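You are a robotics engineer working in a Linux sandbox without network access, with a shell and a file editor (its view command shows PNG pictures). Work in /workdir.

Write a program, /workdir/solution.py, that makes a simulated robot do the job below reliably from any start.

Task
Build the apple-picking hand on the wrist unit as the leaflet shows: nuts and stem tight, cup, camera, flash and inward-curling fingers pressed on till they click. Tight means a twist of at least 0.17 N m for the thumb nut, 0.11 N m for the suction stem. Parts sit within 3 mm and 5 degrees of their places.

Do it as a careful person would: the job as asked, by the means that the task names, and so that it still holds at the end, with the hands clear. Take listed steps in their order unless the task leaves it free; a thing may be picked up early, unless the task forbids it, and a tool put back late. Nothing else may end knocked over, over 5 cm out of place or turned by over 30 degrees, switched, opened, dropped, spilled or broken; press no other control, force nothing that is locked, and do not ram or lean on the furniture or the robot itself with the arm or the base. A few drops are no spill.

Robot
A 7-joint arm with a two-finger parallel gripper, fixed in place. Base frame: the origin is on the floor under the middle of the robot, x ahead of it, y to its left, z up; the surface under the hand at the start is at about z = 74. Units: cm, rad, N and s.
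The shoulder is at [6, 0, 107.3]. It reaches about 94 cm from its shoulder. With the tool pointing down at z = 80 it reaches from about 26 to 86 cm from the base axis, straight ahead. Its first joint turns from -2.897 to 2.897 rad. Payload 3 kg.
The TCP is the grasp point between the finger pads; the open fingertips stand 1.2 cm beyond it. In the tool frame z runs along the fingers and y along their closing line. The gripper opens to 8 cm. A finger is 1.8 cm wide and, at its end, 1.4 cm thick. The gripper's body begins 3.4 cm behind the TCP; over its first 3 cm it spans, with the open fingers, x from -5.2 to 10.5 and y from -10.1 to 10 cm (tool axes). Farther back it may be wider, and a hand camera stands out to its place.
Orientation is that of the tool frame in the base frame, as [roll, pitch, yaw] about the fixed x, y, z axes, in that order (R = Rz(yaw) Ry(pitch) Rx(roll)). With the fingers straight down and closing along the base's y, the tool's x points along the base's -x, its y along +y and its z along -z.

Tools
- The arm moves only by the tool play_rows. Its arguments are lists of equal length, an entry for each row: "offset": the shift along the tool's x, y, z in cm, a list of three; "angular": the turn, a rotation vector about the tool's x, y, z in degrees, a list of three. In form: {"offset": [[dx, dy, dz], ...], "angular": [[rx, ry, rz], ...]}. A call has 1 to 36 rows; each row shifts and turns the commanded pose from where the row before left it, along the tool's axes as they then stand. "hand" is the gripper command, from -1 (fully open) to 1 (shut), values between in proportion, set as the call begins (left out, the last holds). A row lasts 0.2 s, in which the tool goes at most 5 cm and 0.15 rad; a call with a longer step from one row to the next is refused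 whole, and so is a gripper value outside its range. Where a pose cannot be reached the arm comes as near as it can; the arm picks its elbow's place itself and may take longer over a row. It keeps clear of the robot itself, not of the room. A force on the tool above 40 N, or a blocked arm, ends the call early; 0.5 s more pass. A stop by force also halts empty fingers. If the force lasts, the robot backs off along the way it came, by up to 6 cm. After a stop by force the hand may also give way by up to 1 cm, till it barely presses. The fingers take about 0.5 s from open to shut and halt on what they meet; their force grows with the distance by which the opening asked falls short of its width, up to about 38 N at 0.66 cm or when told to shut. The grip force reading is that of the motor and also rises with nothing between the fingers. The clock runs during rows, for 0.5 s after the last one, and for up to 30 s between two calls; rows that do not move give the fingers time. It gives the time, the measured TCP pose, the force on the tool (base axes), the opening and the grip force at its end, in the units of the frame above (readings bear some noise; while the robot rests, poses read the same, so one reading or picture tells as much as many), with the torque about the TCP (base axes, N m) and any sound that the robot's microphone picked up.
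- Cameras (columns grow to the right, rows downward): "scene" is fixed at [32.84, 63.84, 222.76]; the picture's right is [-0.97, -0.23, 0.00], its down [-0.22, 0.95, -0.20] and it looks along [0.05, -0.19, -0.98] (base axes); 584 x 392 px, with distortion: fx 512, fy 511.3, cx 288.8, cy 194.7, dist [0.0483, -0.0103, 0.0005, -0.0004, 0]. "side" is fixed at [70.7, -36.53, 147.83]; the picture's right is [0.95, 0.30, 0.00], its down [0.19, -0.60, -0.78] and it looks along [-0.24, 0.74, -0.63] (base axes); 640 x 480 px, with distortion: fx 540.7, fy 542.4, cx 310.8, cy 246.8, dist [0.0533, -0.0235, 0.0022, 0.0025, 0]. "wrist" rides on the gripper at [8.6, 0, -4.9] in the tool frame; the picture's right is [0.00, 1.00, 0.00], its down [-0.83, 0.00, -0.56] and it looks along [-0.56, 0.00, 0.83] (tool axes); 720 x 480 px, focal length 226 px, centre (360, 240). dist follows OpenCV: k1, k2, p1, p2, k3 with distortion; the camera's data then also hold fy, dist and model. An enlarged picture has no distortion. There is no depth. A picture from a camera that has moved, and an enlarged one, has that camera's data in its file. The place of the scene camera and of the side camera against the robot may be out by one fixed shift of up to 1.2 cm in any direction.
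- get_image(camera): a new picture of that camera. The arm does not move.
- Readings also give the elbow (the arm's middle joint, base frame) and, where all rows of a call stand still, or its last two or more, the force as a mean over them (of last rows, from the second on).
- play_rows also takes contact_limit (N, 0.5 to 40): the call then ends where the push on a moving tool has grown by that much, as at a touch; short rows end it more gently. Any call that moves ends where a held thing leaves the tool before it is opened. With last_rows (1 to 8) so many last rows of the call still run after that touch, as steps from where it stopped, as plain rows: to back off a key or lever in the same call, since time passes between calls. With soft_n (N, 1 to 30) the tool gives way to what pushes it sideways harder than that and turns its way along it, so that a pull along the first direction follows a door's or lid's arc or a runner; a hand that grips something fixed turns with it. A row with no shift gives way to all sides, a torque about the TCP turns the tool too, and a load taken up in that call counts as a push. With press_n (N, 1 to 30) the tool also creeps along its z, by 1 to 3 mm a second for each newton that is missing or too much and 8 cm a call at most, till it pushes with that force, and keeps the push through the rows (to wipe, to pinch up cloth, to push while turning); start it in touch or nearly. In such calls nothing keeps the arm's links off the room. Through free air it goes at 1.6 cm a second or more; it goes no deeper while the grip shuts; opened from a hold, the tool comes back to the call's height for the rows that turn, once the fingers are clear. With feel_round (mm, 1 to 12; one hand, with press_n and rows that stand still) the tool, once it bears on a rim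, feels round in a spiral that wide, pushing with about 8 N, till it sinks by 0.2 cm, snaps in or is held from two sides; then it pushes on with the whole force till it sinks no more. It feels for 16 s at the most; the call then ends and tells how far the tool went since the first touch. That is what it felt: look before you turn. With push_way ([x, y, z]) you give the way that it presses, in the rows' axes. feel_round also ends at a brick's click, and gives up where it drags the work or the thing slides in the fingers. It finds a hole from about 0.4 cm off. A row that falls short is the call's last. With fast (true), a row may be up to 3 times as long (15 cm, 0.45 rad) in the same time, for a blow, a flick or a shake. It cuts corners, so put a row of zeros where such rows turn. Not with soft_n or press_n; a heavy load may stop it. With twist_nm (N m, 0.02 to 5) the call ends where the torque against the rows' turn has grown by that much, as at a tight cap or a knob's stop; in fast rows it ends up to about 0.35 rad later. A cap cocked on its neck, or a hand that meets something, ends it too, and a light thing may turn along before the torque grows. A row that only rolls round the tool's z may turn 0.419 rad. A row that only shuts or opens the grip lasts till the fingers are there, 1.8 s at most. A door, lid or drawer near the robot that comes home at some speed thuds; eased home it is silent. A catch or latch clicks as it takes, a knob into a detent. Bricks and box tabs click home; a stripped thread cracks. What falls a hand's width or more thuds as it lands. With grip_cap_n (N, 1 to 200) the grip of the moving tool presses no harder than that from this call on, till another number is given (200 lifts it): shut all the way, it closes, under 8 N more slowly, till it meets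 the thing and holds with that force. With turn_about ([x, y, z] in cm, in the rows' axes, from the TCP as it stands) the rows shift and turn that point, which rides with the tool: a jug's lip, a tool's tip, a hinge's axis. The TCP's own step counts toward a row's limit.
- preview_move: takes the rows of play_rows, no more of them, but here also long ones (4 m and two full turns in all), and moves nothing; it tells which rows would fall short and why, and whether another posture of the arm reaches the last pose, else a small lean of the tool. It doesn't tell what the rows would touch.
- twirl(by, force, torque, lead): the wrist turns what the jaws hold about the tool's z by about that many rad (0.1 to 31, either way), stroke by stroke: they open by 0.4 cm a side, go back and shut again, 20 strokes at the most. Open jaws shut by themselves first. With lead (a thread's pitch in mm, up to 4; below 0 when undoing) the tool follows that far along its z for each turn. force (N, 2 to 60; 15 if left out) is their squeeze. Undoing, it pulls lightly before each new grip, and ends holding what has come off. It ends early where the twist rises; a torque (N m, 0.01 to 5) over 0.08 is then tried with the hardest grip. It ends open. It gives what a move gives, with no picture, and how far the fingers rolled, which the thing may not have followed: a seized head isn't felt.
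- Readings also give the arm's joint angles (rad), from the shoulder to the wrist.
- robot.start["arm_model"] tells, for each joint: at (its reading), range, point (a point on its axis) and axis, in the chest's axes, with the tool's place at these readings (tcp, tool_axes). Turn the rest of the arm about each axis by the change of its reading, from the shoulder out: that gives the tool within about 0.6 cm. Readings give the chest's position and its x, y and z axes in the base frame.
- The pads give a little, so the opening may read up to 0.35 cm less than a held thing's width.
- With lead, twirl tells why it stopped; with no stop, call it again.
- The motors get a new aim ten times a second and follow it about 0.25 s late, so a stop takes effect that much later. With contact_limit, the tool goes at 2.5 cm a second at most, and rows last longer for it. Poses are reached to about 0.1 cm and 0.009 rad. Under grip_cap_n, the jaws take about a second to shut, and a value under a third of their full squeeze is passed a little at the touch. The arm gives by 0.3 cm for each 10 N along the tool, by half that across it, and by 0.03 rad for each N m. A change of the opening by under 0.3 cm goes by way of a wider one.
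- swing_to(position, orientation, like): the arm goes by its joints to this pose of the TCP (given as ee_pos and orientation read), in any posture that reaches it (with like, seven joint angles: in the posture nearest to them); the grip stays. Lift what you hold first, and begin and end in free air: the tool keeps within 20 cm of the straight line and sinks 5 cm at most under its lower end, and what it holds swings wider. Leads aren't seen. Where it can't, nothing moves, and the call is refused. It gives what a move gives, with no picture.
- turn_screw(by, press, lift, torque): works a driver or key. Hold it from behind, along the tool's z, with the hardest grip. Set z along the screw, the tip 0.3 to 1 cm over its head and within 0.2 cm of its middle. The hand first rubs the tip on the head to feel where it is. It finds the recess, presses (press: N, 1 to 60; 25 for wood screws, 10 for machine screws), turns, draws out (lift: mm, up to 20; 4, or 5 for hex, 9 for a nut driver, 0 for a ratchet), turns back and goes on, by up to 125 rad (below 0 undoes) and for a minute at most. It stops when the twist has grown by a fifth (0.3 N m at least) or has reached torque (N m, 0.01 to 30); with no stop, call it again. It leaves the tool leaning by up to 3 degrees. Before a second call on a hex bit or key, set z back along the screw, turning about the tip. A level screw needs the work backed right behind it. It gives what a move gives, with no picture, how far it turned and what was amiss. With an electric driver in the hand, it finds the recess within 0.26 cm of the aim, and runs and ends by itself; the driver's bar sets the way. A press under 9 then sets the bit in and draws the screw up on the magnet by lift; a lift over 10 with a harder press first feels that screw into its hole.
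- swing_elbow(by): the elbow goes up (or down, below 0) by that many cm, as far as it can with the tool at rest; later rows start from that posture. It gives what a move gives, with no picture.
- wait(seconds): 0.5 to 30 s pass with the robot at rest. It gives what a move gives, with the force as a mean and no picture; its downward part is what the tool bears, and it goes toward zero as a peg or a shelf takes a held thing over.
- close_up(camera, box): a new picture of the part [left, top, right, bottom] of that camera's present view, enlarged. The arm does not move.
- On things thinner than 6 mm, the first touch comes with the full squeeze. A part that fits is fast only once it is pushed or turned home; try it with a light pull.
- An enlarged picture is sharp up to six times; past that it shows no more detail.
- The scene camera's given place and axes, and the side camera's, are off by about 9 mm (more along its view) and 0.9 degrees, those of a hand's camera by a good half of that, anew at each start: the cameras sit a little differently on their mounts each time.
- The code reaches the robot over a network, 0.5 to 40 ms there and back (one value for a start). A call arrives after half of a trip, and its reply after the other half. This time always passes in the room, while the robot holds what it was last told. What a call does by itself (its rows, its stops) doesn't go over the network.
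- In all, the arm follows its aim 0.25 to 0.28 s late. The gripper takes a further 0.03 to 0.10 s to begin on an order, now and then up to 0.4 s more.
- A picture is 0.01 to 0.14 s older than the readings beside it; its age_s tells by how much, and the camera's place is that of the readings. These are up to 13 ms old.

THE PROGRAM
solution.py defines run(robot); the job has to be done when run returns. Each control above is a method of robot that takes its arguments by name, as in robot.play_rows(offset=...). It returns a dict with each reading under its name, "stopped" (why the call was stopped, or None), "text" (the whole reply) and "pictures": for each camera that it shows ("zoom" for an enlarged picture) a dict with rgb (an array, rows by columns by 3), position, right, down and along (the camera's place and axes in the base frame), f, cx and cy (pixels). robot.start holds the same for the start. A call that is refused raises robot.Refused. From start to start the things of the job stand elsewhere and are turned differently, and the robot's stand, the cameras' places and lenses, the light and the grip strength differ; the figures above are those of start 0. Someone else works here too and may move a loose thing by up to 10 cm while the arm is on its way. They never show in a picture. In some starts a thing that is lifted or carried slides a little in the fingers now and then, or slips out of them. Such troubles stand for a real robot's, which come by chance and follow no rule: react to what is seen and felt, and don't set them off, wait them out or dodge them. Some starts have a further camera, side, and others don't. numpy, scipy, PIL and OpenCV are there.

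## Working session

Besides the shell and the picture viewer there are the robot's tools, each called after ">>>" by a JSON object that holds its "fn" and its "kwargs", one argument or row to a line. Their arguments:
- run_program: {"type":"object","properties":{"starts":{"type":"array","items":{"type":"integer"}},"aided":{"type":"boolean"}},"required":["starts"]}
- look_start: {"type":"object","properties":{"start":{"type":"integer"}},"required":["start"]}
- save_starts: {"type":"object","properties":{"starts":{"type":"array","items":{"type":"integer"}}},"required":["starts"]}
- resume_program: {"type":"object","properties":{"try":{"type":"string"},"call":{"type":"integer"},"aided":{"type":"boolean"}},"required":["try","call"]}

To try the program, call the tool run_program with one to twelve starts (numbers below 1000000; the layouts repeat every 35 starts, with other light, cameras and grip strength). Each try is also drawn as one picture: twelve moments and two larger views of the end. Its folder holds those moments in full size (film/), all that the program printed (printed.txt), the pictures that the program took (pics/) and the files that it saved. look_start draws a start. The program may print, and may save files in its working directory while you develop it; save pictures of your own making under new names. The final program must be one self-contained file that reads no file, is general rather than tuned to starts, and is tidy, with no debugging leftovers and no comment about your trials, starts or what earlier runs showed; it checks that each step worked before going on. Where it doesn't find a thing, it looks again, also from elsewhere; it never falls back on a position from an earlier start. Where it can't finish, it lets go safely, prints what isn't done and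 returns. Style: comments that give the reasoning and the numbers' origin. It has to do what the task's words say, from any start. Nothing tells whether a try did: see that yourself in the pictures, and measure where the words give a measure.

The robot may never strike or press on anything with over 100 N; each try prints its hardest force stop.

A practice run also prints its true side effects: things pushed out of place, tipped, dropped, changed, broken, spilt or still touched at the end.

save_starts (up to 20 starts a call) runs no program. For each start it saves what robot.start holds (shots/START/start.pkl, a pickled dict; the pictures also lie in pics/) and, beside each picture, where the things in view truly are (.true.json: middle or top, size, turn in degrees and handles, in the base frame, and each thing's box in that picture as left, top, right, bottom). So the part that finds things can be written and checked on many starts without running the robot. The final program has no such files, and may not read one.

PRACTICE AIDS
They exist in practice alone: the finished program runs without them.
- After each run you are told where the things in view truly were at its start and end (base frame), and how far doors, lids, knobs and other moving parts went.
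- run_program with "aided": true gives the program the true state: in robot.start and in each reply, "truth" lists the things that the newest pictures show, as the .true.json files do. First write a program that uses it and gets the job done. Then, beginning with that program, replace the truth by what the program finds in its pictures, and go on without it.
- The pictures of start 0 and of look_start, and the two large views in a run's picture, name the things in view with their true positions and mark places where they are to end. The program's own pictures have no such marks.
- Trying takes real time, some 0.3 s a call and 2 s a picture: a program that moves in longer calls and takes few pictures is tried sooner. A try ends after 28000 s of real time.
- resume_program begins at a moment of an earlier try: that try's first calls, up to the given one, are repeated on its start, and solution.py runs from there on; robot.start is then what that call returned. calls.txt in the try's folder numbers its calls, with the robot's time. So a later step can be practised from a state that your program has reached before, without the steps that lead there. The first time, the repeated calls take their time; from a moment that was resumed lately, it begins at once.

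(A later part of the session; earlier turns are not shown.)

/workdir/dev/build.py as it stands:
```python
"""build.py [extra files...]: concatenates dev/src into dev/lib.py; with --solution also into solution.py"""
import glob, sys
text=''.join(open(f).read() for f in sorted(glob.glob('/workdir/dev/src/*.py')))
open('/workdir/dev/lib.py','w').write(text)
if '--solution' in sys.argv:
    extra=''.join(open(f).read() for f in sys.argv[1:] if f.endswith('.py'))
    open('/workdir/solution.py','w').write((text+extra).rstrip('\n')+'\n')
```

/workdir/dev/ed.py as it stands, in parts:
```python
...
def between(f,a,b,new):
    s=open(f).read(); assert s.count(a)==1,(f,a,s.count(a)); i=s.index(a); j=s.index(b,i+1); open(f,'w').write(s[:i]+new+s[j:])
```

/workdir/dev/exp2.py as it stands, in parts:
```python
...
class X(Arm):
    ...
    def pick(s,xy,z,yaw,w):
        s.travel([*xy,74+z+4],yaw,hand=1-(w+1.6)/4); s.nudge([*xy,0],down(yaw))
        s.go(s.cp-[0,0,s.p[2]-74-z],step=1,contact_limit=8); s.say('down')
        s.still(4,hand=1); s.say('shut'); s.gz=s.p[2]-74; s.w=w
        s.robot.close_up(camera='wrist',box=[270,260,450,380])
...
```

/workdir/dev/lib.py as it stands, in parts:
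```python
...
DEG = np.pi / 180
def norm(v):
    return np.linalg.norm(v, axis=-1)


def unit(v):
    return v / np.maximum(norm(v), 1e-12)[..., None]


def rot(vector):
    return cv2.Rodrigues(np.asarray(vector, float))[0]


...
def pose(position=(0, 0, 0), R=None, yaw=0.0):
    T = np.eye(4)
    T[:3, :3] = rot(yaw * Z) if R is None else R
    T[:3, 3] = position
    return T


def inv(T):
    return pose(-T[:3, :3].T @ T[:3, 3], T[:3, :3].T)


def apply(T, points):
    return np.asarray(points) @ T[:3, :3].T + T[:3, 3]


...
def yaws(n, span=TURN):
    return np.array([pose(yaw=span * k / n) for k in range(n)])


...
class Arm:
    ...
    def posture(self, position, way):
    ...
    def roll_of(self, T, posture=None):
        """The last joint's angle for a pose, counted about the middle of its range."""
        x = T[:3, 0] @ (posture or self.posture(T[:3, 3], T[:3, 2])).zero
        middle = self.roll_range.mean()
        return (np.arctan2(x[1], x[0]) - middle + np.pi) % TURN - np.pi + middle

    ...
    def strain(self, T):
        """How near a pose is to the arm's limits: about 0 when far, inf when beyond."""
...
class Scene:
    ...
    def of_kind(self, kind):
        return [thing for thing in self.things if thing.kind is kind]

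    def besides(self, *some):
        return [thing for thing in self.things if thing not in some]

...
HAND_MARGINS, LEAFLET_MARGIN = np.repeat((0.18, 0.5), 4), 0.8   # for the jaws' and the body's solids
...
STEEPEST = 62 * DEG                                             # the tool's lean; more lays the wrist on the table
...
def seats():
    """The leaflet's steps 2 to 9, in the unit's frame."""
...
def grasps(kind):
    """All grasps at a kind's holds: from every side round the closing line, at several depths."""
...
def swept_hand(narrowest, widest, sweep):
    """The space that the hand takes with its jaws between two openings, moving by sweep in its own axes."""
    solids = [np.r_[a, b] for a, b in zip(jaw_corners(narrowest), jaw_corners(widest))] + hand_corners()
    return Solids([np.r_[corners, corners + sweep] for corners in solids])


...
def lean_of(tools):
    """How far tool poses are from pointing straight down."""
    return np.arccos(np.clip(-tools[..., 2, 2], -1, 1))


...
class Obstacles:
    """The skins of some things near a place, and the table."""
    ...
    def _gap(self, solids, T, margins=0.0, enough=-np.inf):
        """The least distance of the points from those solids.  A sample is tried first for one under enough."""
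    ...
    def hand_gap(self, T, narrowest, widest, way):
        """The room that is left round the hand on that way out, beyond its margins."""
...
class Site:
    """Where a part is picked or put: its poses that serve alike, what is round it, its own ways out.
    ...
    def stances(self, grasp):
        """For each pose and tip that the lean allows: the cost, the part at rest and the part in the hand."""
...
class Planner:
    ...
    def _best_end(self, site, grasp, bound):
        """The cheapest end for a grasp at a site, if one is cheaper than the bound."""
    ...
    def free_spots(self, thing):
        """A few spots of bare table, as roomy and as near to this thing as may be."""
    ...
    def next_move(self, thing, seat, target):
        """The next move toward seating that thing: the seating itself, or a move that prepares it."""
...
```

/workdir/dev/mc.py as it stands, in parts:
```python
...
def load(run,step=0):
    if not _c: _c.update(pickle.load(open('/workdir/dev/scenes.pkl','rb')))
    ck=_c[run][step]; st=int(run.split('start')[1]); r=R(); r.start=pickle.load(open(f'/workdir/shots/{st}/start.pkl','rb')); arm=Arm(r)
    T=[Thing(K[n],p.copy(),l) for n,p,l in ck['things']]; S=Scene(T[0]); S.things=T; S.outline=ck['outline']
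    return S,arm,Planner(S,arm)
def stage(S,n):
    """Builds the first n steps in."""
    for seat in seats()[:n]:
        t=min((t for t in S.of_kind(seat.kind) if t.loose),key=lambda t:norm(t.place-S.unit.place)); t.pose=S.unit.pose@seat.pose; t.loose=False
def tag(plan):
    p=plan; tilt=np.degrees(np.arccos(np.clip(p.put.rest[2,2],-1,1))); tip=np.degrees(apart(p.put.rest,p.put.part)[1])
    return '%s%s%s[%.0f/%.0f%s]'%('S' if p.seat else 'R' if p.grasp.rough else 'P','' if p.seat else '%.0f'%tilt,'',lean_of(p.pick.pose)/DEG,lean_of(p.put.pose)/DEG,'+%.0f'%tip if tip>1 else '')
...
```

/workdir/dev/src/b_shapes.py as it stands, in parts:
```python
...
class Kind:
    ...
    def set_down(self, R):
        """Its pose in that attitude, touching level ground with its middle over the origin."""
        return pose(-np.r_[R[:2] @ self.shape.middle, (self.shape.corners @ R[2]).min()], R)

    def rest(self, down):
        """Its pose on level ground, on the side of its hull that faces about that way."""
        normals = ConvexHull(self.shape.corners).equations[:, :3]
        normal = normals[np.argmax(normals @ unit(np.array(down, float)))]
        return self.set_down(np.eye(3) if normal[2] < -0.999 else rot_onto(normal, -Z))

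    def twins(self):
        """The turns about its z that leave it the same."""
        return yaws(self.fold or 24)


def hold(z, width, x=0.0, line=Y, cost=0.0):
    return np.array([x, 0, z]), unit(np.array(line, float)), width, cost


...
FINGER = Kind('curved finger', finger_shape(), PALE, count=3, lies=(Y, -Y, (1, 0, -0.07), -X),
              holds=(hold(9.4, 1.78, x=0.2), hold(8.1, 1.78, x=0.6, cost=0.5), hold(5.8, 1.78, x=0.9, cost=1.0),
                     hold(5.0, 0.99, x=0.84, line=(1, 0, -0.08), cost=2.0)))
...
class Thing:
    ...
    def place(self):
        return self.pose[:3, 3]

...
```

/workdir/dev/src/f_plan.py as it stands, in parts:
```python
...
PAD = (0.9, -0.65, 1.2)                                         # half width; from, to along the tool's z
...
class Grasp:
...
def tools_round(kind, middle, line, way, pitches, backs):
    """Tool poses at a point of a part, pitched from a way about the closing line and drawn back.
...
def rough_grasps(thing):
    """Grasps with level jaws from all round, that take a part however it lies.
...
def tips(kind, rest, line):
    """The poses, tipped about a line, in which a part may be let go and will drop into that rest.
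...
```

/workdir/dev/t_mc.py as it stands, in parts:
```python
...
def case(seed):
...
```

```bash
cd /workdir; export OMP_NUM_THREADS=1 OPENBLAS_NUM_THREADS=1; sed -i "s/^dbg('014_start2'.*/dbg('015_start15',1,(2.4,17.2))/" /tmp/b.py; python3 /tmp/b.py; grep -h "==" runs/017_start15/log.txt | cut -c1-230 | head -12
```

```text
015_start15 r 84.51199118599025 [  5.99   0.   107.33] [('t unit', [0.0, 0.0, 0.0]), ('eaflet', [1.0, 22.0, 0.0]), ('mb nut', [14.0, 18.0, 0.0]), ('n stem', [-13.0, -0.0, 0.0]), ('e gear', [0.0, 0.0, 6.0]), (' cover', [-18.0, 13.0, 0.0]), ('finger', [-4.0, 12.0, 0.0])]
   ('0 w1.9', 'reach') 12
   ('0 w3.6', 'reach') 10
   ('15 w1.9', 'reach') 24
   ('15 w3.6', 'reach') 24
   ('30 w1.9', 'reach') 24
   ('30 w3.6', 'hand') 6
   ('30 w3.6', 'reach') 18
   ('45 w1.9', 'reach') 24
   ('45 w3.6', 'hand') 12
   ('45 w3.6', 'reach') 12
   ('60 w1.9', 'reach') 24
   ('60 w3.6', 'hand') 12
   ('60 w3.6', 'reach') 12
[26 35/387] next_plan == drive gear from [-15.2   -6.65   0.  ] y90.0 t0.0 grasp [0. 0. 2.] lean 0/0 cost 1.3+0.1+0.9 open 5.3 laden 1 to [0.  0.  6.2] y120.0 t0.0 (1s)
[50 103/479] next_plan == PARK curved finger from [-4.22 12.19  0.  ] y6.0 t0.0 grasp [0.2 0.  9.4] lean 0/0 cost 0.0+1.4+0.0 open 3.4 laden 1 to [ 40.99 -15.01   0.  ] y-90.0 t0.0 (11s)
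[73 145/543] next_plan == ROUGH knuckle block from [ 2.39 17.19  0.  ] y22.1 t0.0 grasp [0.   0.01 1.64] lean 20/20 cost 0.5+5.0+2.9 open 5.6 laden 1 to [-29.01 -14.98   0.  ] y-52.9 t0.0 (6s)
[91 185/595] next_plan == PARK knuckle block from [ 2.88 15.99  0.97] y-4.4 t90.0 grasp [0.   1.16 1.31] lean 15/5 cost 2.4+2.6+1.4 open 5.2 laden 1 to [-27.2  -15.47   0.96] y-105.0 t80.0 (4s)
[117 238/664] next_plan == PARK knuckle block from [-27.01 -14.98   0.97] y-90.4 t90.0 grasp [0.   1.04 1.6 ] lean 30/30 cost 2.4+2.5+5.2 open 5.2 laden 1 to [-28.06 -14.98   0.48] y-90.0 t30.0 (1s)
[136 269/710] next_plan == knuckle block from [-19.41 -20.66   0.  ] y-140.3 t0.0 grasp [0.8 0.  2.7] lean 0/0 cost 0.8+1.3+0.1 open 3.5 laden 1 to [0.  3.8 5.8] y90.0 t0.0 (0s)
[158 306/757] next_plan == PARK knuckle block from [-26.84 -14.66   0.97] y-86.0 t90.0 grasp [0.   1.04 1.6 ] lean 30/30 cost 2.4+2.5+5.2 open 5.2 laden 1 to [-28.06 -14.98   0.48] y-90.0 t30.0 (1s)
[181 341/802] next_plan == knuckle block from [-27.52 -15.11   0.  ] y-88.9 t0.0 grasp [0.8 0.  2.7] lean 0/0 cost 0.8+0.6+0.2 open 3.5 laden 1 to [-3.29 -1.9   5.8 ] y-150.0 t0.0 (0s)
[203 373/843] next_plan == knuckle block from [-20.06 -11.1    0.  ] y-88.3 t0.0 grasp [0.8 0.  2.7] lean 0/0 cost 0.8+0.5+0.2 open 3.5 laden 1 to [-3.29 -1.9   5.8 ] y-150.0 t0.0 (0s)
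[225 406/877] next_plan == knuckle block from [-40.7  -13.56   0.  ] y137.7 t0.0 grasp [0.8 0.  2.7] lean 0/0 cost 0.8+1.0+0.1 open 3.5 laden 1 to [ 3.29 -1.9   5.8 ] y-30.0 t0.0 (0s)
[253 450/922] next_plan == three-armed cover from [-17.91  12.79   0.  ] y84.7 t0.0 grasp [ 0.12 -0.2   2.32] lean 15/15 cost 0.3+1.8+1.6 open 4.3 laden 1 to [0.   0.   7.45] y150.0 t0.0 (1s)
[272 483/953] next_plan == three-armed cover from [-17.57  12.51   0.  ] y84.8 t0.0 grasp [ 0.12 -0.2   2.32] lean 15/15 cost 0.3+1.7+1.6 open 4.3 laden 1 to [0.   0.   7.45] y150.0 t0.0 (1s)
```

```bash
cd /workdir; W=210 dev/show.sh 017_start15 73 92 2>&1 | head -50; cat dev/show.sh dev/odd.sh
```

```text
[73 145/536] refit curved finger True [-0.03 -0.1 0. ] 0.1 0.89/1.0
[73 145/536] park None (0s)
[73 145/536] transfer (1s)
[73 145/543] next_plan == ROUGH knuckle block from [ 2.39 17.19 0. ] y22.1 t0.0 grasp [0. 0.01 1.64] lean 20/20 cost 0.5+5.0+2.9 open 5.6 laden 1 to [-29.01 -14.98 0. ] y-52.9 t0.0 (6s)
[74 145/550] . play offs=24 hand=-0.41 -> [ 2.36 16.02 13.47] y90.0 t20.0 F [ 0.3 0.2 -0.6] Tz 0.00 w 5.67 q7 -3.21 
[75 156/552] forget_moved [] 0.83/1.0 0.74/1.0 (0s)
[76 156/555] . play offs=2 cont=5 -> [ 2.29 15.87 5.47] y89.9 t20.0 F [0. 0.6 1.3] Tz 0.01 w 5.67 q7 -3.21 
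[77 160/556] refit knuckle block True [-0.03 -0.04 0. ] 0.7 0.84/1.0
[78 160/557] . play offs=1 cont=5 -> [ 2.52 16.36 4.14] y90.7 t19.8 F [-0.4 0. 0. ] Tz 0.03 w 5.67 q7 -3.24 
[79 162/558] . play offs=1 cont=5 -> [ 2.39 16.71 2.98] y90.7 t19.9 F [0. 0.2 0.8] Tz -0.02 w 5.67 q7 -3.24 
[80 163/559] . play offs=1 cont=5 -> [ 2.4 17.11 1.64] y90.7 t19.8 F [ 0.8 -0.3 0.9] Tz 0.00 w 5.67 q7 -3.24 
[81 164/561] . play offs=4 grip=200 hand=1.0 -> [ 2.47 17.12 1.65] y90.8 t20.0 F [ 0.09 -0.35 -0.02] Tz 0.01 w 4.02 q7 -3.24 
[83 165/566] . play offs=1 cont=5 -> [ 2.43 16.99 5.51] y90.8 t20.0 F [-0.4 0. -0.2] Tz -0.02 w 0.02 q7 -3.23 STOP stopped in row 1: the held thing left the tool 
[83 168/566] take TROUBLE stopped while lifting: stopped in row 1: the held thing left the tool; the commanded pose is now the measured one
[83 168/566] transfer TROUBLE stopped while lifting: stopped in row 1: the held thing left the tool; the commanded pose is now the measured one
[84 168/567] . play offs=4 -> [ 2.4 16.93 13.72] y90.8 t19.9 F [ 0.1 -0.3 -0.1] Tz 0.00 w 0.02 q7 -3.21 
[85 170/572] . play offs=36 hand=-1.0 -> [-1.54 9.47 20.48] y174.7 t19.8 F [ 0.4 0.7 -0.7] Tz -0.01 w 8.02 q7 1.27 
[86 178/573] . play offs=1 hand=-1.0 -> [-1.56 9.49 20.53] y175.0 t19.8 F [ 0.8 0.7 -0.1] Tz -0.01 w 8.02 q7 1.27 
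[88 178/577] . play offs=13 hand=-1.0 -> [ 1. 1.6 20.46] y-94.9 t20.0 F [ 0.8 -0.1 -0.4] Tz 0.02 w 8.02 q7 -0.12 
[90 182/583] . play offs=13 hand=-1.0 -> [ 5.01 8.82 20.56] y-4.8 t19.9 F [0.2 1.2 0.5] Tz -0.03 w 8.02 q7 -1.48 
[91 185/591] discover least 0.58 block [ 2.88 15.99 0.97] y-4.4 t90.0 0.78 (6s)
[91 185/591] seek True (6s)
[91 185/591] abandon None (6s)
[91 185/595] next_plan == PARK knuckle block from [ 2.88 15.99 0.97] y-4.4 t90.0 grasp [0. 1.16 1.31] lean 15/5 cost 2.4+2.6+1.4 open 5.2 laden 1 to [-27.2 -15.47 0.96] y-105.0 t80.0 (4s)
[92 185/602] . play offs=14 hand=-0.29 -> [ 2.75 13.73 13.81] y85.7 t15.0 F [0.3 0.1 0.9] Tz 0.00 w 5.18 q7 -3.05 
#!/bin/bash
# show.sh RUN [from to]: summary lines of a run's log, or all lines between two calls
L=$(ls -d /workdir/runs/$1*/ | tail -1)log.txt
if [ -z "$2" ]; then grep -v '     \. ' $L | grep -v -E '\] (carry|transfer|secure|lower True|press True|turn_down True|park None)  ?\(|forget_moved \[\]|refit .* True' | sed 's/  */ /g' | cut -c1-${W:-210}
else awk -v a=$2 -v b=$3 '{n=substr($1,2)+0; if(n>=a&&n<=b) print}' $L | sed 's/  */ /g' | cut -c1-${W:-210}; fi
#!/bin/bash
# odd.sh RUN: only the lines of a run's log that show something out of the ordinary
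W=400 /workdir/dev/show.sh $1 | grep -v -E 'YAWS|hold .* foot \[0. 0. 0.\]|measure .* h=-?0\.[01]|measure thumb nut h=0\.[56]|measure suction stem h=0\.[345]|\] (transfer|secure|abandon|finish|seek True|tighten True)|discover least 0.[45]. \(' | python3 -c "
import sys,re
for l in sys.stdin:
    l=l.rstrip().replace('stopped while ','').split('; the commanded')[0]
    m=re.search(r'take vs plan \[(.*?)\] \[(.*?)\] bias .*\] (.*) \(',l)
    if m and max(abs(float(x)) for x in m[1].split())<0.2 and max(abs(float(x)) for x in m[2].split())<2.5 and float(m[3].split()[-1].split('/')[0])>0.6: continue
    if re.search(r'next_plan == (?!PARK).* t0.0 grasp .* lean (0/0|15/15) ',l): continue
    if 'discover' in l and int(l[1:].split()[0])<32: l=l.split('least')[0]+' lowest '+' '.join(sorted(re.findall(r't[\d.]+ (0\.\d\d)',l))[:3])
    print(re.sub(r'/\d+\]',']',l,count=1)[:${W:-190}])
"
```

```bash
cd /workdir; export OMP_NUM_THREADS=1 OPENBLAS_NUM_THREADS=1; cat > /tmp/c.py <<'E'
import sys; sys.path.insert(0,'/workdir/dev')
from mc import *
def dbg(run,n,u):
    S,arm,Pl=load(run); stage(S,n); seat=seats()[n]
    t=min((t for t in S.of_kind(seat.kind) if t.loose),key=lambda t:norm(apply(inv(S.unit.pose),t.place)[:2]-u))
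    target=S.unit.pose@seat.pose
    for k in range(3):
        p=Pl.next_move(t,seat,target)
        if p is None: print('none'); break
        print(p.thing.kind.name,tag(p),'line',p.grasp.pose[:3,1].round(2),'z',p.grasp.pose[:3,2].round(2),'at',p.grasp.pose[:3,3].round(2),'w %.2f'%p.grasp.width,'cost %.1f+%.1f+%.1f'%(p.grasp.cost,p.pick.cost,p.put.cost))
        p.thing.pose=target if p.seat else p.put.rest; p.thing.parked+=1
        if p.seat: break
dbg('015_start15',1,(2.4,17.2)); dbg('014_start2',3,(-29,20))
E
python3 /tmp/c.py
```

```text
curved finger P0[0/0] line [-0. -1. -0.] z [ 0.  0. -1.] at [0.2 0.  9.4] w 1.78 cost 0.0+1.4+0.0
knuckle block R0[20/20] line [ 0.93 -0.38  0.  ] z [ 0.13  0.32 -0.94] at [0.   0.01 1.64] w 4.05 cost 2.4+5.0+2.9
knuckle block S[0/0] line [-0. -1. -0.] z [ 0.  0. -1.] at [0.8 0.  2.7] w 1.94 cost 0.8+0.5+0.5
knuckle block R0[20/20] line [0.87 0.49 0.  ] z [-0.17  0.3  -0.94] at [ 0.1  -0.17  1.64] w 4.07 cost 2.3+4.6+2.9
knuckle block S[0/0] line [-0. -1. -0.] z [ 0.  0. -1.] at [0.8 0.  2.4] w 1.94 cost 0.3+0.2+0.6
```

```bash
cd /workdir; export OMP_NUM_THREADS=1 OPENBLAS_NUM_THREADS=1; cat > /tmp/d.py <<'E'
import sys; sys.path.insert(0,'/workdir/dev')
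from mc import *
def dbg(run,n,u):
    S,arm,Pl=load(run); stage(S,n); seat=seats()[n]
    t=min((t for t in S.of_kind(seat.kind) if t.loose),key=lambda t:norm(apply(inv(S.unit.pose),t.place)[:2]-u))
    S.things=[o for o in S.things if o.kind is not FINGER]
    for middle,line,w,c in t.kind.holds:
      for y in (line,-line):
        for pitch in list(range(-45,-10,5))+list(range(15,50,5)):
            z=rot(pitch*DEG*y)@-Z; T=t.pose@pose(middle-0.3*z,np.c_[np.cross(y,z),y,z]); P=arm.posture(T[:3,3],T[:3,2])
            if P.slack<0: continue
            gaps=[]
            for o in S.besides(t):
                A=Obstacles([o],t.place); g=A._gap(swept_hand(w,w+1.6,(0,0,0)),T,HAND_MARGINS)
                if g<0.5: gaps.append('%s %.1f'%(o.kind.name[-5:],g))
            A=Obstacles([],t.place,S.table)
            print(run,'w%.1f'%w,y,pitch,'slack %.1f bend %.2f roll %.2f strain %.1f'%(P.slack,P.bend,arm.roll_of(T),arm.strain(T)),'table %.1f'%A.hand_gap(T,w,w+1.6,[Z]),gaps)
dbg('015_start15',1,(2.4,17.2)); dbg('014_start2',3,(-29,20))
E
python3 /tmp/d.py
```

```text
015_start15 w3.6 [1. 0. 0.] 20 slack 0.5 bend 0.75 roll -3.79 strain inf table -0.3 []
015_start15 w3.6 [1. 0. 0.] 25 slack 1.4 bend 0.59 roll -3.90 strain inf table -0.4 ['b nut 0.3']
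015_start15 w3.6 [1. 0. 0.] 30 slack 2.1 bend 0.48 roll 2.24 strain inf table -0.4 ['b nut 0.1']
015_start15 w3.6 [1. 0. 0.] 35 slack 2.5 bend 0.41 roll 2.06 strain inf table -0.4 ['b nut -0.1']
015_start15 w3.6 [1. 0. 0.] 40 slack 2.6 bend 0.36 roll 1.84 strain 2.5 table -0.4 [' unit -0.2', 'b nut -0.5']
015_start15 w3.6 [1. 0. 0.] 45 slack 2.5 bend 0.34 roll 1.62 strain 1.9 table -0.5 [' unit -1.1', 'b nut -0.5']
015_start15 w3.6 [-1. -0. -0.] -45 slack 2.5 bend 0.34 roll -1.52 strain 1.6 table -2.9 [' unit -1.2', 'b nut -0.5']
015_start15 w3.6 [-1. -0. -0.] -40 slack 2.6 bend 0.36 roll -1.30 strain 1.5 table -1.9 [' unit -1.5', 'b nut -0.5']
015_start15 w3.6 [-1. -0. -0.] -35 slack 2.5 bend 0.41 roll -1.09 strain 1.3 table -1.0 [' unit -1.4', 'b nut -0.1']
015_start15 w3.6 [-1. -0. -0.] -30 slack 2.1 bend 0.48 roll -0.90 strain 1.1 table -0.4 [' unit -0.7', 'b nut 0.1']
015_start15 w3.6 [-1. -0. -0.] -25 slack 1.4 bend 0.59 roll -0.76 strain 1.3 table -0.4 [' unit -0.1', 'b nut 0.3']
015_start15 w3.6 [-1. -0. -0.] -20 slack 0.5 bend 0.75 roll -0.65 strain inf table -0.3 []
014_start2 w1.9 [0. 1. 0.] 15 slack 1.0 bend 0.79 roll -3.72 strain inf table 0.2 ['aflet -0.4']
014_start2 w1.9 [0. 1. 0.] 20 slack 2.1 bend 0.64 roll -3.81 strain inf table 0.2 ['aflet -0.6']
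014_start2 w1.9 [0. 1. 0.] 25 slack 2.9 bend 0.52 roll 2.35 strain inf table 0.1 ['aflet -0.7']
014_start2 w1.9 [0. 1. 0.] 30 slack 3.5 bend 0.42 roll 2.19 strain inf table 0.1 ['aflet -0.7']
014_start2 w1.9 [0. 1. 0.] 35 slack 3.8 bend 0.36 roll 1.99 strain inf table 0.1 ['aflet -1.0']
014_start2 w1.9 [0. 1. 0.] 40 slack 3.8 bend 0.32 roll 1.76 strain 1.8 table 0.1 ['aflet -1.2']
014_start2 w1.9 [0. 1. 0.] 45 slack 3.6 bend 0.32 roll 1.53 strain 1.4 table 0.0 ['aflet -1.2']
014_start2 w1.9 [-0. -1. -0.] -45 slack 3.6 bend 0.32 roll -1.61 strain 1.2 table -2.4 ['aflet -1.2']
014_start2 w1.9 [-0. -1. -0.] -40 slack 3.8 bend 0.32 roll -1.38 strain 1.1 table -1.4 ['aflet -1.2']
014_start2 w1.9 [-0. -1. -0.] -35 slack 3.8 bend 0.36 roll -1.15 strain 0.9 table -0.5 ['aflet -1.0']
014_start2 w1.9 [-0. -1. -0.] -30 slack 3.5 bend 0.42 roll -0.95 strain 0.7 table 0.1 ['aflet -0.7']
014_start2 w1.9 [-0. -1. -0.] -25 slack 2.9 bend 0.52 roll -0.79 strain 0.6 table 0.1 ['aflet -0.7']
014_start2 w1.9 [-0. -1. -0.] -20 slack 2.1 bend 0.64 roll -0.67 strain 1.0 table 0.2 ['aflet -0.6']
014_start2 w1.9 [-0. -1. -0.] -15 slack 1.0 bend 0.79 roll -0.58 strain 1.6 table 0.2 ['aflet -0.4']
```

```bash
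cd /workdir; export OMP_NUM_THREADS=1 OPENBLAS_NUM_THREADS=1; sed -e 's/if P.slack<0: continue/if P.slack<-1.5 or w<3: continue/' -e "s/^dbg('015_start15',1,(2.4,17.2)); //" /tmp/d.py > /tmp/d2.py; python3 /tmp/d2.py;  W=170 dev/show.sh 014_start2 96 107
```

```text
014_start2 w3.6 [1. 0. 0.] 20 slack -1.5 bend 1.07 roll -1.81 strain inf table -0.3 []
014_start2 w3.6 [1. 0. 0.] 25 slack -1.1 bend 1.05 roll -1.74 strain inf table -0.4 []
014_start2 w3.6 [1. 0. 0.] 30 slack -0.7 bend 1.03 roll -1.67 strain inf table -0.4 []
014_start2 w3.6 [1. 0. 0.] 35 slack -0.5 bend 1.03 roll -1.60 strain inf table -0.4 []
014_start2 w3.6 [1. 0. 0.] 40 slack -0.3 bend 1.03 roll -1.53 strain inf table -0.4 []
014_start2 w3.6 [1. 0. 0.] 45 slack -0.3 bend 1.03 roll -1.46 strain inf table -0.5 []
014_start2 w3.6 [-1. -0. -0.] -45 slack -0.3 bend 1.03 roll 1.68 strain inf table -2.9 ['cover -0.0']
014_start2 w3.6 [-1. -0. -0.] -40 slack -0.3 bend 1.03 roll 1.61 strain inf table -1.9 ['cover -0.2']
014_start2 w3.6 [-1. -0. -0.] -35 slack -0.5 bend 1.03 roll 1.54 strain inf table -1.0 ['cover -0.3']
014_start2 w3.6 [-1. -0. -0.] -30 slack -0.7 bend 1.03 roll 1.47 strain inf table -0.4 ['cover 0.1']
014_start2 w3.6 [-1. -0. -0.] -25 slack -1.1 bend 1.05 roll 1.40 strain inf table -0.4 ['cover 0.3']
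014_start2 w3.6 [-1. -0. -0.] -20 slack -1.5 bend 1.07 roll 1.34 strain inf table -0.3 []
[96 160/559] measure knuckle block h=0.0 [-3.3 -1.89 5.8 ] y-149.7 t0.0 d=[-0. 0.01 0. ] 0.86/0.9 (0s)
[96 160/559] attempt (1s)
[96 160/562] next_plan == PARK knuckle block from [-29.02 20.12 0. ] y-44.1 t0.0 grasp [ 0. -0.6 2.04] lean 30/30 cost 2.6+5.2+2.4 open 5.2 laden 1 to [-46.67 -8.49 0. ] 
[97 160/565] . play offs=1 -> [-3.97 -2.32 13.55] y-151.0 t0.3 F [-0.3 -0.3 -0.1] Tz -0.01 w 3.52 q7 0.99 
[98 164/570] . play offs=28 hand=-0.29 -> [-30.31 17.91 13.72] y60.8 t29.8 F [ 0.4 -0.1 0.2] Tz 0.02 w 5.24 q7 -1.77 
[99 170/572] forget_moved [] 0.63/1.0 0.80/1.0 (0s)
[100 170/576] . play offs=2 cont=5 -> [-30.3 17.89 5.39] y60.7 t29.8 F [ 0.3 -0.9 -0.2] Tz 0.00 w 5.24 q7 -1.72 
[101 174/578] refit knuckle block True [-0.02 -0. 0. ] 0.6 0.82/1.0
[102 174/579] . play offs=1 cont=5 -> [-30.11 18.49 4.32] y60.3 t30.1 F [ 0.6 0.4 -0.3] Tz -0.02 w 5.24 q7 -1.73 
[103 175/581] . play offs=1 cont=5 -> [-29.82 19.13 3.23] y60.3 t30.1 F [-0.4 -0.4 0.1] Tz -0.02 w 5.24 q7 -1.75 
[104 176/582] . play offs=1 cont=5 -> [-29.47 19.65 2.02] y60.3 t30.1 F [ 0.6 -0.5 0.1] Tz 0.04 w 5.24 q7 -1.77 
[105 178/584] . play offs=4 grip=200 hand=1.0 -> [-29.47 19.65 2.01] y60.3 t30.0 F [0.15 0.12 0.2 ] Tz 0.02 w 3.82 q7 -1.77 
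[107 179/590] . play offs=1 cont=5 -> [-29.52 19.72 6.14] y60.3 t30.0 F [ 0.2 0.3 -0.8] Tz 0.00 w 3.82 q7 -1.78 
[107 181/590] take vs plan [ 0.02 0.02 -0.02] [-6.74 -0.03 11.83] bias [ 0.01 0. -0.02] [-0. -0.33 0. ] 0.81/1.0 0.81/1.0 (1s)
```

```bash
cd /workdir/dev; export OMP_NUM_THREADS=1 OPENBLAS_NUM_THREADS=1; cat > e2.py <<'E'
from ed import *
between(P, "def rough_grasps(thing):", "def tips(", '''def rough_grasps(thing):
    """Grasps with level jaws from all round, that take a part however it lies.

    They are the worse the less the pads meet it face to face, and the less they reach over it.
    A long part swivels into line with the pads, and would slide out if taken aslant near an end.
    """
    kind, found, down = thing.kind, [], -thing.pose[2, :3]
    first = unit(np.cross(down, np.eye(3)[np.argmin(np.abs(down))]))            # square to one of its sides
    lines = [rot(a * DEG * down) @ first for a in range(0, 360, 15)]
    middles = [hold[0] for hold in kind.holds] if kind.shape.radius > 4 else [kind.shape.centre]
    pitches = (0, 12, -12, 24, -24, 38, -38, 55, -55)
    for middle, y in itertools.product(np.unique(middles, axis=0), lines):
        for T, _, p in tools_round(kind, middle, y, down, pitches, (0.3, 0.8, 1.3, 1.8)):
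            if len(p) > 20:
                low, high = p[:, 1].min(), p[:, 1].max()
                a, b = p[p[:, 1] < low + 0.15], p[p[:, 1] > high - 0.15]
                askew = norm((a.mean(0) - b.mean(0))[::2]) / (high - low)
                breadth = min(np.ptp(touched @ T[:3, :3].T @ np.cross(y, down)) for touched in (a, b))
                depth = PAD[2] - max(a[:, 2].min(), b[:, 2].min())
                risk = high - low + norm(np.cross(middle - kind.shape.centre, down))
                if askew < 0.8 and depth > 0.4 and 0.8 < risk < 7:
                    cost = 3 * askew + 2.5 / max(breadth, 0.3) + 3 * max(0, 1.1 - depth) + 0.5 * risk
                    found.append(Grasp(T @ pose((low + high) / 2 * Y), high - low, cost, rough=True))
    return found


''')
E
cat ed.py; python3 e2.py; cd ..; python3 dev/build.py --solution; grep -n "def tips" -B3 dev/src/f_plan.py; python3 /tmp/c.py
```

```text
A,B,C,D,E,P,G=['/workdir/dev/src/'+n+'.py' for n in 'a_geometry b_shapes c_vision d_arm e_scene f_plan g_job'.split()]
def sub(f,a,b):
    s=open(f).read(); assert s.count(a)==1,(f,a,s.count(a)); open(f,'w').write(s.replace(a,b))
def between(f,a,b,new):
    s=open(f).read(); assert s.count(a)==1,(f,a,s.count(a)); i=s.index(a); j=s.index(b,i+1); open(f,'w').write(s[:i]+new+s[j:])
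110-    return found
111-
112-
113:def tips(kind, rest, line):
curved finger P0[0/0] line [-0. -1. -0.] z [ 0.  0. -1.] at [0.2 0.  9.4] w 1.78 cost 0.0+1.4+0.0
knuckle block R0[24/24] line [-1. -0.  0.] z [-0.    0.41 -0.91] at [-0.   -0.3   2.09] w 3.58 cost 3.7+3.2+2.1
knuckle block S[0/0] line [0. 1. 0.] z [ 0.  0. -1.] at [0.8 0.  2.7] w 1.94 cost 0.8+0.4+0.1
knuckle block R0[24/24] line [0.97 0.26 0.  ] z [-0.11  0.39 -0.91] at [ 0.09 -0.35  2.09] w 3.96 cost 7.9+3.8+2.0
knuckle block S[0/0] line [-0. -1. -0.] z [ 0.  0. -1.] at [0.8 0.  2.4] w 1.94 cost 0.3+0.2+0.6
```

```bash
cd /workdir; export OMP_NUM_THREADS=1 OPENBLAS_NUM_THREADS=1; (timeout 560 python3 dev/t_mc.py 0 70 > /tmp/s1.txt 2>&1 &  timeout 560 python3 dev/t_mc.py 70 140 > /tmp/s2.txt 2>&1; wait); cat /tmp/s1.txt /tmp/s2.txt | wc -l;  cat /tmp/s1.txt /tmp/s2.txt | grep -E 'BAD| R| D|:R|Error' | cut -c1-200
```

```text
137
1 BAD start11 7 mb nut [ 0.9  0.  -0.5] [ 6.2 -2.   1.9] r53 FAIL 18s
3 ok  start4 12 finger [0. 1. 0.] [  3.8 -10.9   1. ] r52 R90[12/12] P0[45/45] S[0/0] 16s
4 ok  start3 10 camera [0. 0. 1.] [11.8  4.8  1.7] r70 R180[0/0] P90[45/25+20] P0[45/35+10] S[0/0] 12s
5 ok  start10 10 camera [1. 0. 0.] [11.8 -7.9  1.2] r54 R90[0/0] P0[30/50+10] S[0/0] 7s
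19 BAD start17 8 n stem [-0. -0. -1.] [-7.6  2.5  2.4] r71 FAIL 15s
23 BAD start4 0 e gear [1. 0. 0.] [5.4 4.1 2.6] r67 FAIL 18s
25 BAD start10 7 mb nut [1. 0. 0.] [16.3  5.4  1.2] r68 P90[0/0] P90[0/0] P90[0/0] P90[0/0] P90[0/0] P90[0/0] P90[0/0] LOOP 11s
29 BAD start17 14 finger [0. 1. 0.] [20.3  0.5  1. ] r76 P90[0/0] P90[0/0] P90[0/0] P90[0/0] P90[0/0] P90[0/0] P90[0/0] LOOP 10s
30 BAD start2 1  block [-0.7  0.   0.7] [-11.2  -1.5   1. ] r58 FAIL 13s
33 BAD start4 13 finger [-0. -1. -0.] [-2.9  6.3  1.8] r68 FAIL 47s
35 ok  start10 1  block [-0. -1. -0.] [-8.1 12.   1. ] r69 R90[12/12] P0[30/30+30] S[0/0] 10s
37 ok  start15 2  block [-1. -0. -0.] [-2.8 -6.5  2.6] r60 R90[24/24] P0[15/55+20] S[0/0] 14s
39 ok  start17 14 finger [ 1.   0.  -0.1] [21.9 -0.6  1.4] r76 R86[24/24] P0[26/60] S[0/0] 11s
51 BAD start11 5 mb nut [0. 0. 1.] [8.4 2.8 2. ] r58 FAIL 24s
53 ok  start4 11 h head [1. 0. 0.] [12.5  1.6  1.4] r66 R90[12/12] P0[30/50+10] S[0/0] 8s
57 ok  start15 0 e gear [1. 0. 0.] [-13.4   2.7   1.8] r70 R90[0/0] ock:P0[0/0] S[60/30] 9s
58 ok  start16 7 mb nut [1. 0. 0.] [ 3.5 -9.2  1.2] r52 R90[24/24] P0[45/35+10] S[0/0] 6s
59 BAD start17 11 h head [1. 0. 0.] [8.3 3.3 2.2] r75 FAIL 17s
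60 BAD start2 2  block [-0.7  0.   0.7] [4.9 4.5 1.8] r63 FAIL 21s
61 ok  start11 6 mb nut [1. 0. 0.] [ 5.8 -8.7  1.2] r46 R90[24/24] P0[30/50+10] S[0/0] 6s
63 BAD start4 6 mb nut [ 0.9  0.  -0.5] [ 0.5 -6.7  1.9] r56 FAIL 24s
73 ok  start4 12 finger [-0. -1. -0.] [  0.2 -13.    1. ] r49 R90[38/38] P0[30/60] S[0/0] 16s
77 BAD start15 0 e gear [-0. -0. -1.] [-4.   5.4  1.6] r72 FAIL 24s
84 ok  start3 9 on cup [1. 0. 0.] [-12.   -4.9   1.8] r60 R90[0/0] P0[30/50+10] S[0/0] 6s
87 ok  start15 9 on cup [1. 0. 0.] [-11.1   0.8   1.8] r68 R90[38/38] P0[30/50+10] S[0/0] 11s
88 BAD start16 7 mb nut [-0. -0. -1.] [9.5 0.1 1.2] r62 FAIL 28s
89 BAD start17 12 finger [-0. -1. -0.] [-1.8  5.   1.8] r74 FAIL 39s
91 ok  start11 11 h head [-0. -0. -1.] [ 0.1 -6.8  2.4] r47 R0[55/55] S[0/0] 21s
93 ok  start4 14 finger [ 1.   0.  -0.1] [30.  15.   1.4] r85 D20 R86[24/24] P0[26/60] S[0/0] 22s
95 ok  start10 6 mb nut [ 0.9  0.  -0.5] [-0.4  6.9  1.9] r65 R62[38/38] S[32/30] 13s
96 BAD start13 12 finger [ 1.   0.  -0.1] [ 5.4 -2.7  2.2] r57 FAIL 37s
99 ok  start17 14 finger [ 1.   0.  -0.1] [16.   3.3  1.4] r77 R86[0/0] P0[26/60] S[0/0] 10s
100 ok  start2 11 h head [-0. -0. -1.] [10.5  0.6  1.6] r60 R0[55/55] S[0/0] 26s
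102 BAD start19 6 mb nut [ 0.9  0.  -0.5] [ 7.3 -3.9  1.9] r60 FAIL 14s
107 ok  start15 1  block [-0. -1. -0.] [ 3.2 16.4  1. ] r84 ger:P0[0/0] R90[24/24] P0[30/30+30] S[0/0] 25s
110 ok  start2 8 n stem [1. 0. 0.] [-2.3  8.8  1.2] r68 R90[24/24] P0[30/30+30] S[0/0] 5s
113 ok  start4 4  cover [0. 0. 1.] [ 5.5 10.1  1.1] r73 R180[0/0] P0[60/60+60] S[0/0] 7s
117 ok  start15 1  block [-0. -0. -1.] [3.8 6.6 2.7] r74 ger:P0[0/0] R0[12/12] ger:P0[0/0] S[0/0] 24s
120 ok  start2 4  cover [0. 0. 1.] [-31.8   4.2   1.1] r70 R180[0/0] P0[60/60+60] S[0/0] 7s
126 ok  start13 4  cover [0. 0. 1.] [-19.6   4.3   1.1] r65 R180[0/0] P0[60/60+60] S[0/0] 8s
130 ok  start2 10 camera [1. 0. 0.] [ 8.2 12.4  1.2] r72 ger:R91[0/0] R90[0/0] P0[45/35+10] S[0/0] 49s
134 BAD start3 11 h head [-0. -0. -1.] [2.8 6.1 2.4] r70 FAIL 48s
136 ok  start13 14 finger [0. 1. 0.] [22.  16.1  1. ] r79 R90[0/0] P0[45/45] S[0/0] 17s
```

```bash
cd /workdir; export OMP_NUM_THREADS=1 OPENBLAS_NUM_THREADS=1; cat > /tmp/e.py <<'E'
import sys; sys.path.insert(0,'/workdir/dev')
from t_mc import *
for seed in map(int,sys.argv[1:]):
    run,n,S,arm,Pl,t,seat,down=case(seed); target=S.unit.pose@seat.pose
    print(run,S.unit.place.round(0),[(o.kind.name[-6:],o.place[:2].round(0).tolist()) for o in S.things if o.loose])
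    for k in range(3):
        p=Pl.next_move(t,seat,target)
        print(tag(p),'to',p.put.rest[:3,3].round(1),'axis',p.put.rest[:3,2].round(2),'spots',[s[:2].round(0).tolist() for s in Pl.free_spots(t)])
        p.thing.pose=p.put.rest; p.thing.parked+=1
    around=Obstacles(S.besides(t),t.place,S.table)
    site=Site(t.kind,t.pose@t.kind.twins(),around,[[4*Z]],STEEPEST,True)
    for spot in Pl.free_spots(t):
        goals=pose(spot)@yaws(24)@t.kind.set_down(np.eye(3))
        put=Site(t.kind,goals,Obstacles(S.besides(t),spot,S.table),[[4*Z]],STEEPEST,False,True)
        for g in grasps(t.kind):
            if site.stances(g) and put.stances(g):
                a=Pl._best_end(site,g,35); b=Pl._best_end(put,g,35)
                if a or b: print(spot[:2].round(0),g.pose[:3,3].round(1),g.pose[:3,2].round(2),a and round(a.cost,1),b and round(b.cost,1), [('%.0f %.2f %.2f'%(lean_of(r@g.pose)/DEG,arm.roll_of(r@g.pose),arm.posture((r@g.pose)[:3,3],(r@g.pose)[:3,2]).bend)) for c,r,_ in site.stances(g)][:3])
        break
E
python3 /tmp/e.py 25 29 | cut -c1-220 | head -50
```

```text
015_start10 [ 63. -10.  74.] [('mb nut', [69.0, -28.0]), ('h head', [47.0, -26.0]), ('on cup', [51.0, 11.0]), ('n stem', [50.0, 25.0]), ('camera', [54.0, -33.0]), ('finger', [64.0, -49.0]), ('finger', [81.0, -44.0]), ('f
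P90[0/0] to [71.4 21.9 75.2] axis [0.5  0.87 0.  ] spots [[72.0, 23.0], [68.0, 33.0], [72.0, 13.0]]
P90[0/0] to [71.4 21.9 75.2] axis [0.5  0.87 0.  ] spots [[72.0, 23.0], [68.0, 33.0], [60.0, 39.0]]
P90[0/0] to [71.4 21.9 75.2] axis [0.5  0.87 0.  ] spots [[72.0, 23.0], [68.0, 33.0], [60.0, 39.0]]
[72. 23.] [0.  0.  1.8] [-0.5   0.   -0.87] None 3.1 ['61 -3.52 2.02', '60 -3.72 2.08', '61 -3.91 2.15']
[72. 23.] [0.1 0.  2.1] [-0.5   0.   -0.87] None 2.3 ['61 -3.52 2.03', '60 -3.72 2.08', '61 -3.91 2.16']
[72. 23.] [0.3 0.  2.3] [-0.5   0.   -0.87] None 2.3 ['61 -3.52 2.03', '60 -3.72 2.08', '61 -3.91 2.16']
[72. 23.] [0.4 0.  2.6] [-0.5   0.   -0.87] None 2.3 ['61 -3.52 2.03', '60 -3.72 2.09', '61 -3.91 2.16']
[72. 23.] [0.6 0.  2.8] [-0.5   0.   -0.87] None 2.3 ['61 -3.52 2.03', '60 -3.72 2.09', '61 -3.91 2.16']
[72. 23.] [0.7 0.  3.1] [-0.5   0.   -0.87] None 2.3 ['61 -3.52 2.04', '60 -3.72 2.09', '61 -3.91 2.17']
[72. 23.] [0.  0.  1.8] [-0.71  0.   -0.71] None 3.9 ['60 -3.05 1.65', '52 -3.32 1.73', '47 -3.52 1.79']
[72. 23.] [0.2 0.  2. ] [-0.71  0.   -0.71] None 3.2 ['60 -3.05 1.66', '52 -3.32 1.74', '47 -3.52 1.79']
[72. 23.] [0.4 0.  2.2] [-0.71  0.   -0.71] None 3.1 ['60 -3.06 1.67', '52 -3.32 1.74', '47 -3.52 1.79']
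[72. 23.] [0.6 0.  2.4] [-0.71  0.   -0.71] None 3.1 ['60 -3.07 1.68', '52 -3.32 1.75', '47 -3.52 1.80']
[72. 23.] [0.8 0.  2.6] [-0.71  0.   -0.71] None 3.1 ['60 -3.08 1.70', '52 -3.32 1.75', '47 -3.52 1.80']
[72. 23.] [0.  0.  1.8] [-0.87  0.   -0.5 ] None 4.7 ['52 -2.86 1.22', '41 -3.14 1.21', '33 -3.43 1.30']
[72. 23.] [0.3 0.  2. ] [-0.87  0.   -0.5 ] None 4.2 ['52 -2.86 1.23', '41 -3.14 1.21', '33 -3.43 1.30']
[72. 23.] [0.5 0.  2.1] [-0.87  0.   -0.5 ] None 4.2 ['52 -2.86 1.23', '41 -3.15 1.22', '33 -3.43 1.31']
[72. 23.] [0.8 0.  2.2] [-0.87  0.   -0.5 ] None 4.2 ['52 -2.87 1.24', '41 -3.15 1.22', '33 -3.43 1.32']
[72. 23.] [1.  0.  2.4] [-0.87  0.   -0.5 ] None 4.2 ['52 -2.87 1.24', '41 -3.15 1.23', '33 -3.43 1.32']
[72. 23.] [-0.4  0.   2.2] [ 0.71  0.   -0.71] None 4.4 ['45 -0.56 1.88', '47 -0.73 1.98', '52 -0.89 2.11']
[72. 23.] [-0.6  0.   2.4] [ 0.71  0.   -0.71] None 3.7 ['45 -0.56 1.88', '47 -0.73 1.99', '52 -0.89 2.11']
[72. 23.] [-0.8  0.   2.6] [ 0.71  0.   -0.71] None 3.5 ['45 -0.56 1.88', '47 -0.73 1.99', '52 -0.89 2.11']
[72. 23.] [0.  0.  1.8] [ 0.5   0.   -0.87] None 3.1 ['60 -0.58 2.08', '61 -0.77 2.15', '61 -0.38 2.02']
[72. 23.] [-0.2  0.   2.1] [ 0.5   0.   -0.87] None 2.4 ['60 -0.58 2.08', '61 -0.77 2.16', '61 -0.38 2.03']
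[72. 23.] [-0.3  0.   2.3] [ 0.5   0.   -0.87] None 2.4 ['60 -0.58 2.08', '61 -0.77 2.16', '61 -0.38 2.03']
[72. 23.] [-0.5  0.   2.6] [ 0.5   0.   -0.87] None 2.4 ['60 -0.57 2.09', '61 -0.77 2.16', '61 -0.38 2.03']
[72. 23.] [-0.6  0.   2.8] [ 0.5   0.   -0.87] None 2.4 ['60 -0.57 2.09', '61 -0.77 2.16', '61 -0.37 2.03']
[72. 23.] [-0.8  0.   3.1] [ 0.5   0.   -0.87] None 2.4 ['60 -0.57 2.09', '61 -0.77 2.17', '61 -0.37 2.04']
015_start17 [62. 41. 74.] [('finger', [81.0, 23.0])]
P90[0/0] to [68.5  9.3 75. ] axis [0.5  0.87 0.  ] spots [[71.0, 14.0], [33.0, 54.0], [33.0, 64.0]]
P90[0/0] to [68.5  9.3 75. ] axis [0.5  0.87 0.  ] spots [[71.0, 14.0], [33.0, 54.0], [33.0, 64.0]]
P90[0/0] to [68.5  9.3 75. ] axis [0.5  0.87 0.  ] spots [[71.0, 14.0], [33.0, 54.0], [33.0, 64.0]]
[71. 14.] [ 0.9 -0.6  5.6] [-0.06  0.71 -0.7 ] None 3.1 ['45 -3.74 1.85']
[71. 14.] [ 0.9 -0.8  5.8] [-0.06  0.71 -0.7 ] None 3.1 ['45 -3.74 1.85']
[71. 14.] [0.8 0.  5. ] [-0.04  0.87 -0.5 ] None 3.9 ['30 -3.67 1.33']
[71. 14.] [ 0.9 -0.3  5.1] [-0.04  0.87 -0.5 ] None 3.9 ['30 -3.67 1.33']
[71. 14.] [ 0.9 -0.5  5.3] [-0.04  0.87 -0.5 ] None 3.9 ['30 -3.67 1.34']
[71. 14.] [ 0.9 -0.8  5.4] [-0.04  0.87 -0.5 ] None 3.9 ['30 -3.67 1.35']
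[71. 14.] [ 0.9 -1.   5.6] [-0.04  0.87 -0.5 ] None 3.9 ['30 -3.68 1.35']
[71. 14.] [ 0.9 -1.3  5.7] [-0.04  0.87 -0.5 ] None 3.9 ['30 -3.68 1.36']
[71. 14.] [ 0.9 -0.8  5.4] [-0.04  0.87 -0.5 ] 3.3 None ['30 -0.53 1.35']
[71. 14.] [ 0.9 -1.   5.6] [-0.04  0.87 -0.5 ] 2.5 None ['30 -0.53 1.35']
[71. 14.] [ 0.9 -1.3  5.7] [-0.04  0.87 -0.5 ] 2.4 None ['30 -0.53 1.36']
[71. 14.] [ 0.9 -0.6  5.6] [-0.06  0.71 -0.7 ] None 3.2 ['45 -0.60 1.85']
[71. 14.] [ 0.9 -0.8  5.8] [-0.06  0.71 -0.7 ] None 3.2 ['45 -0.60 1.85']
```

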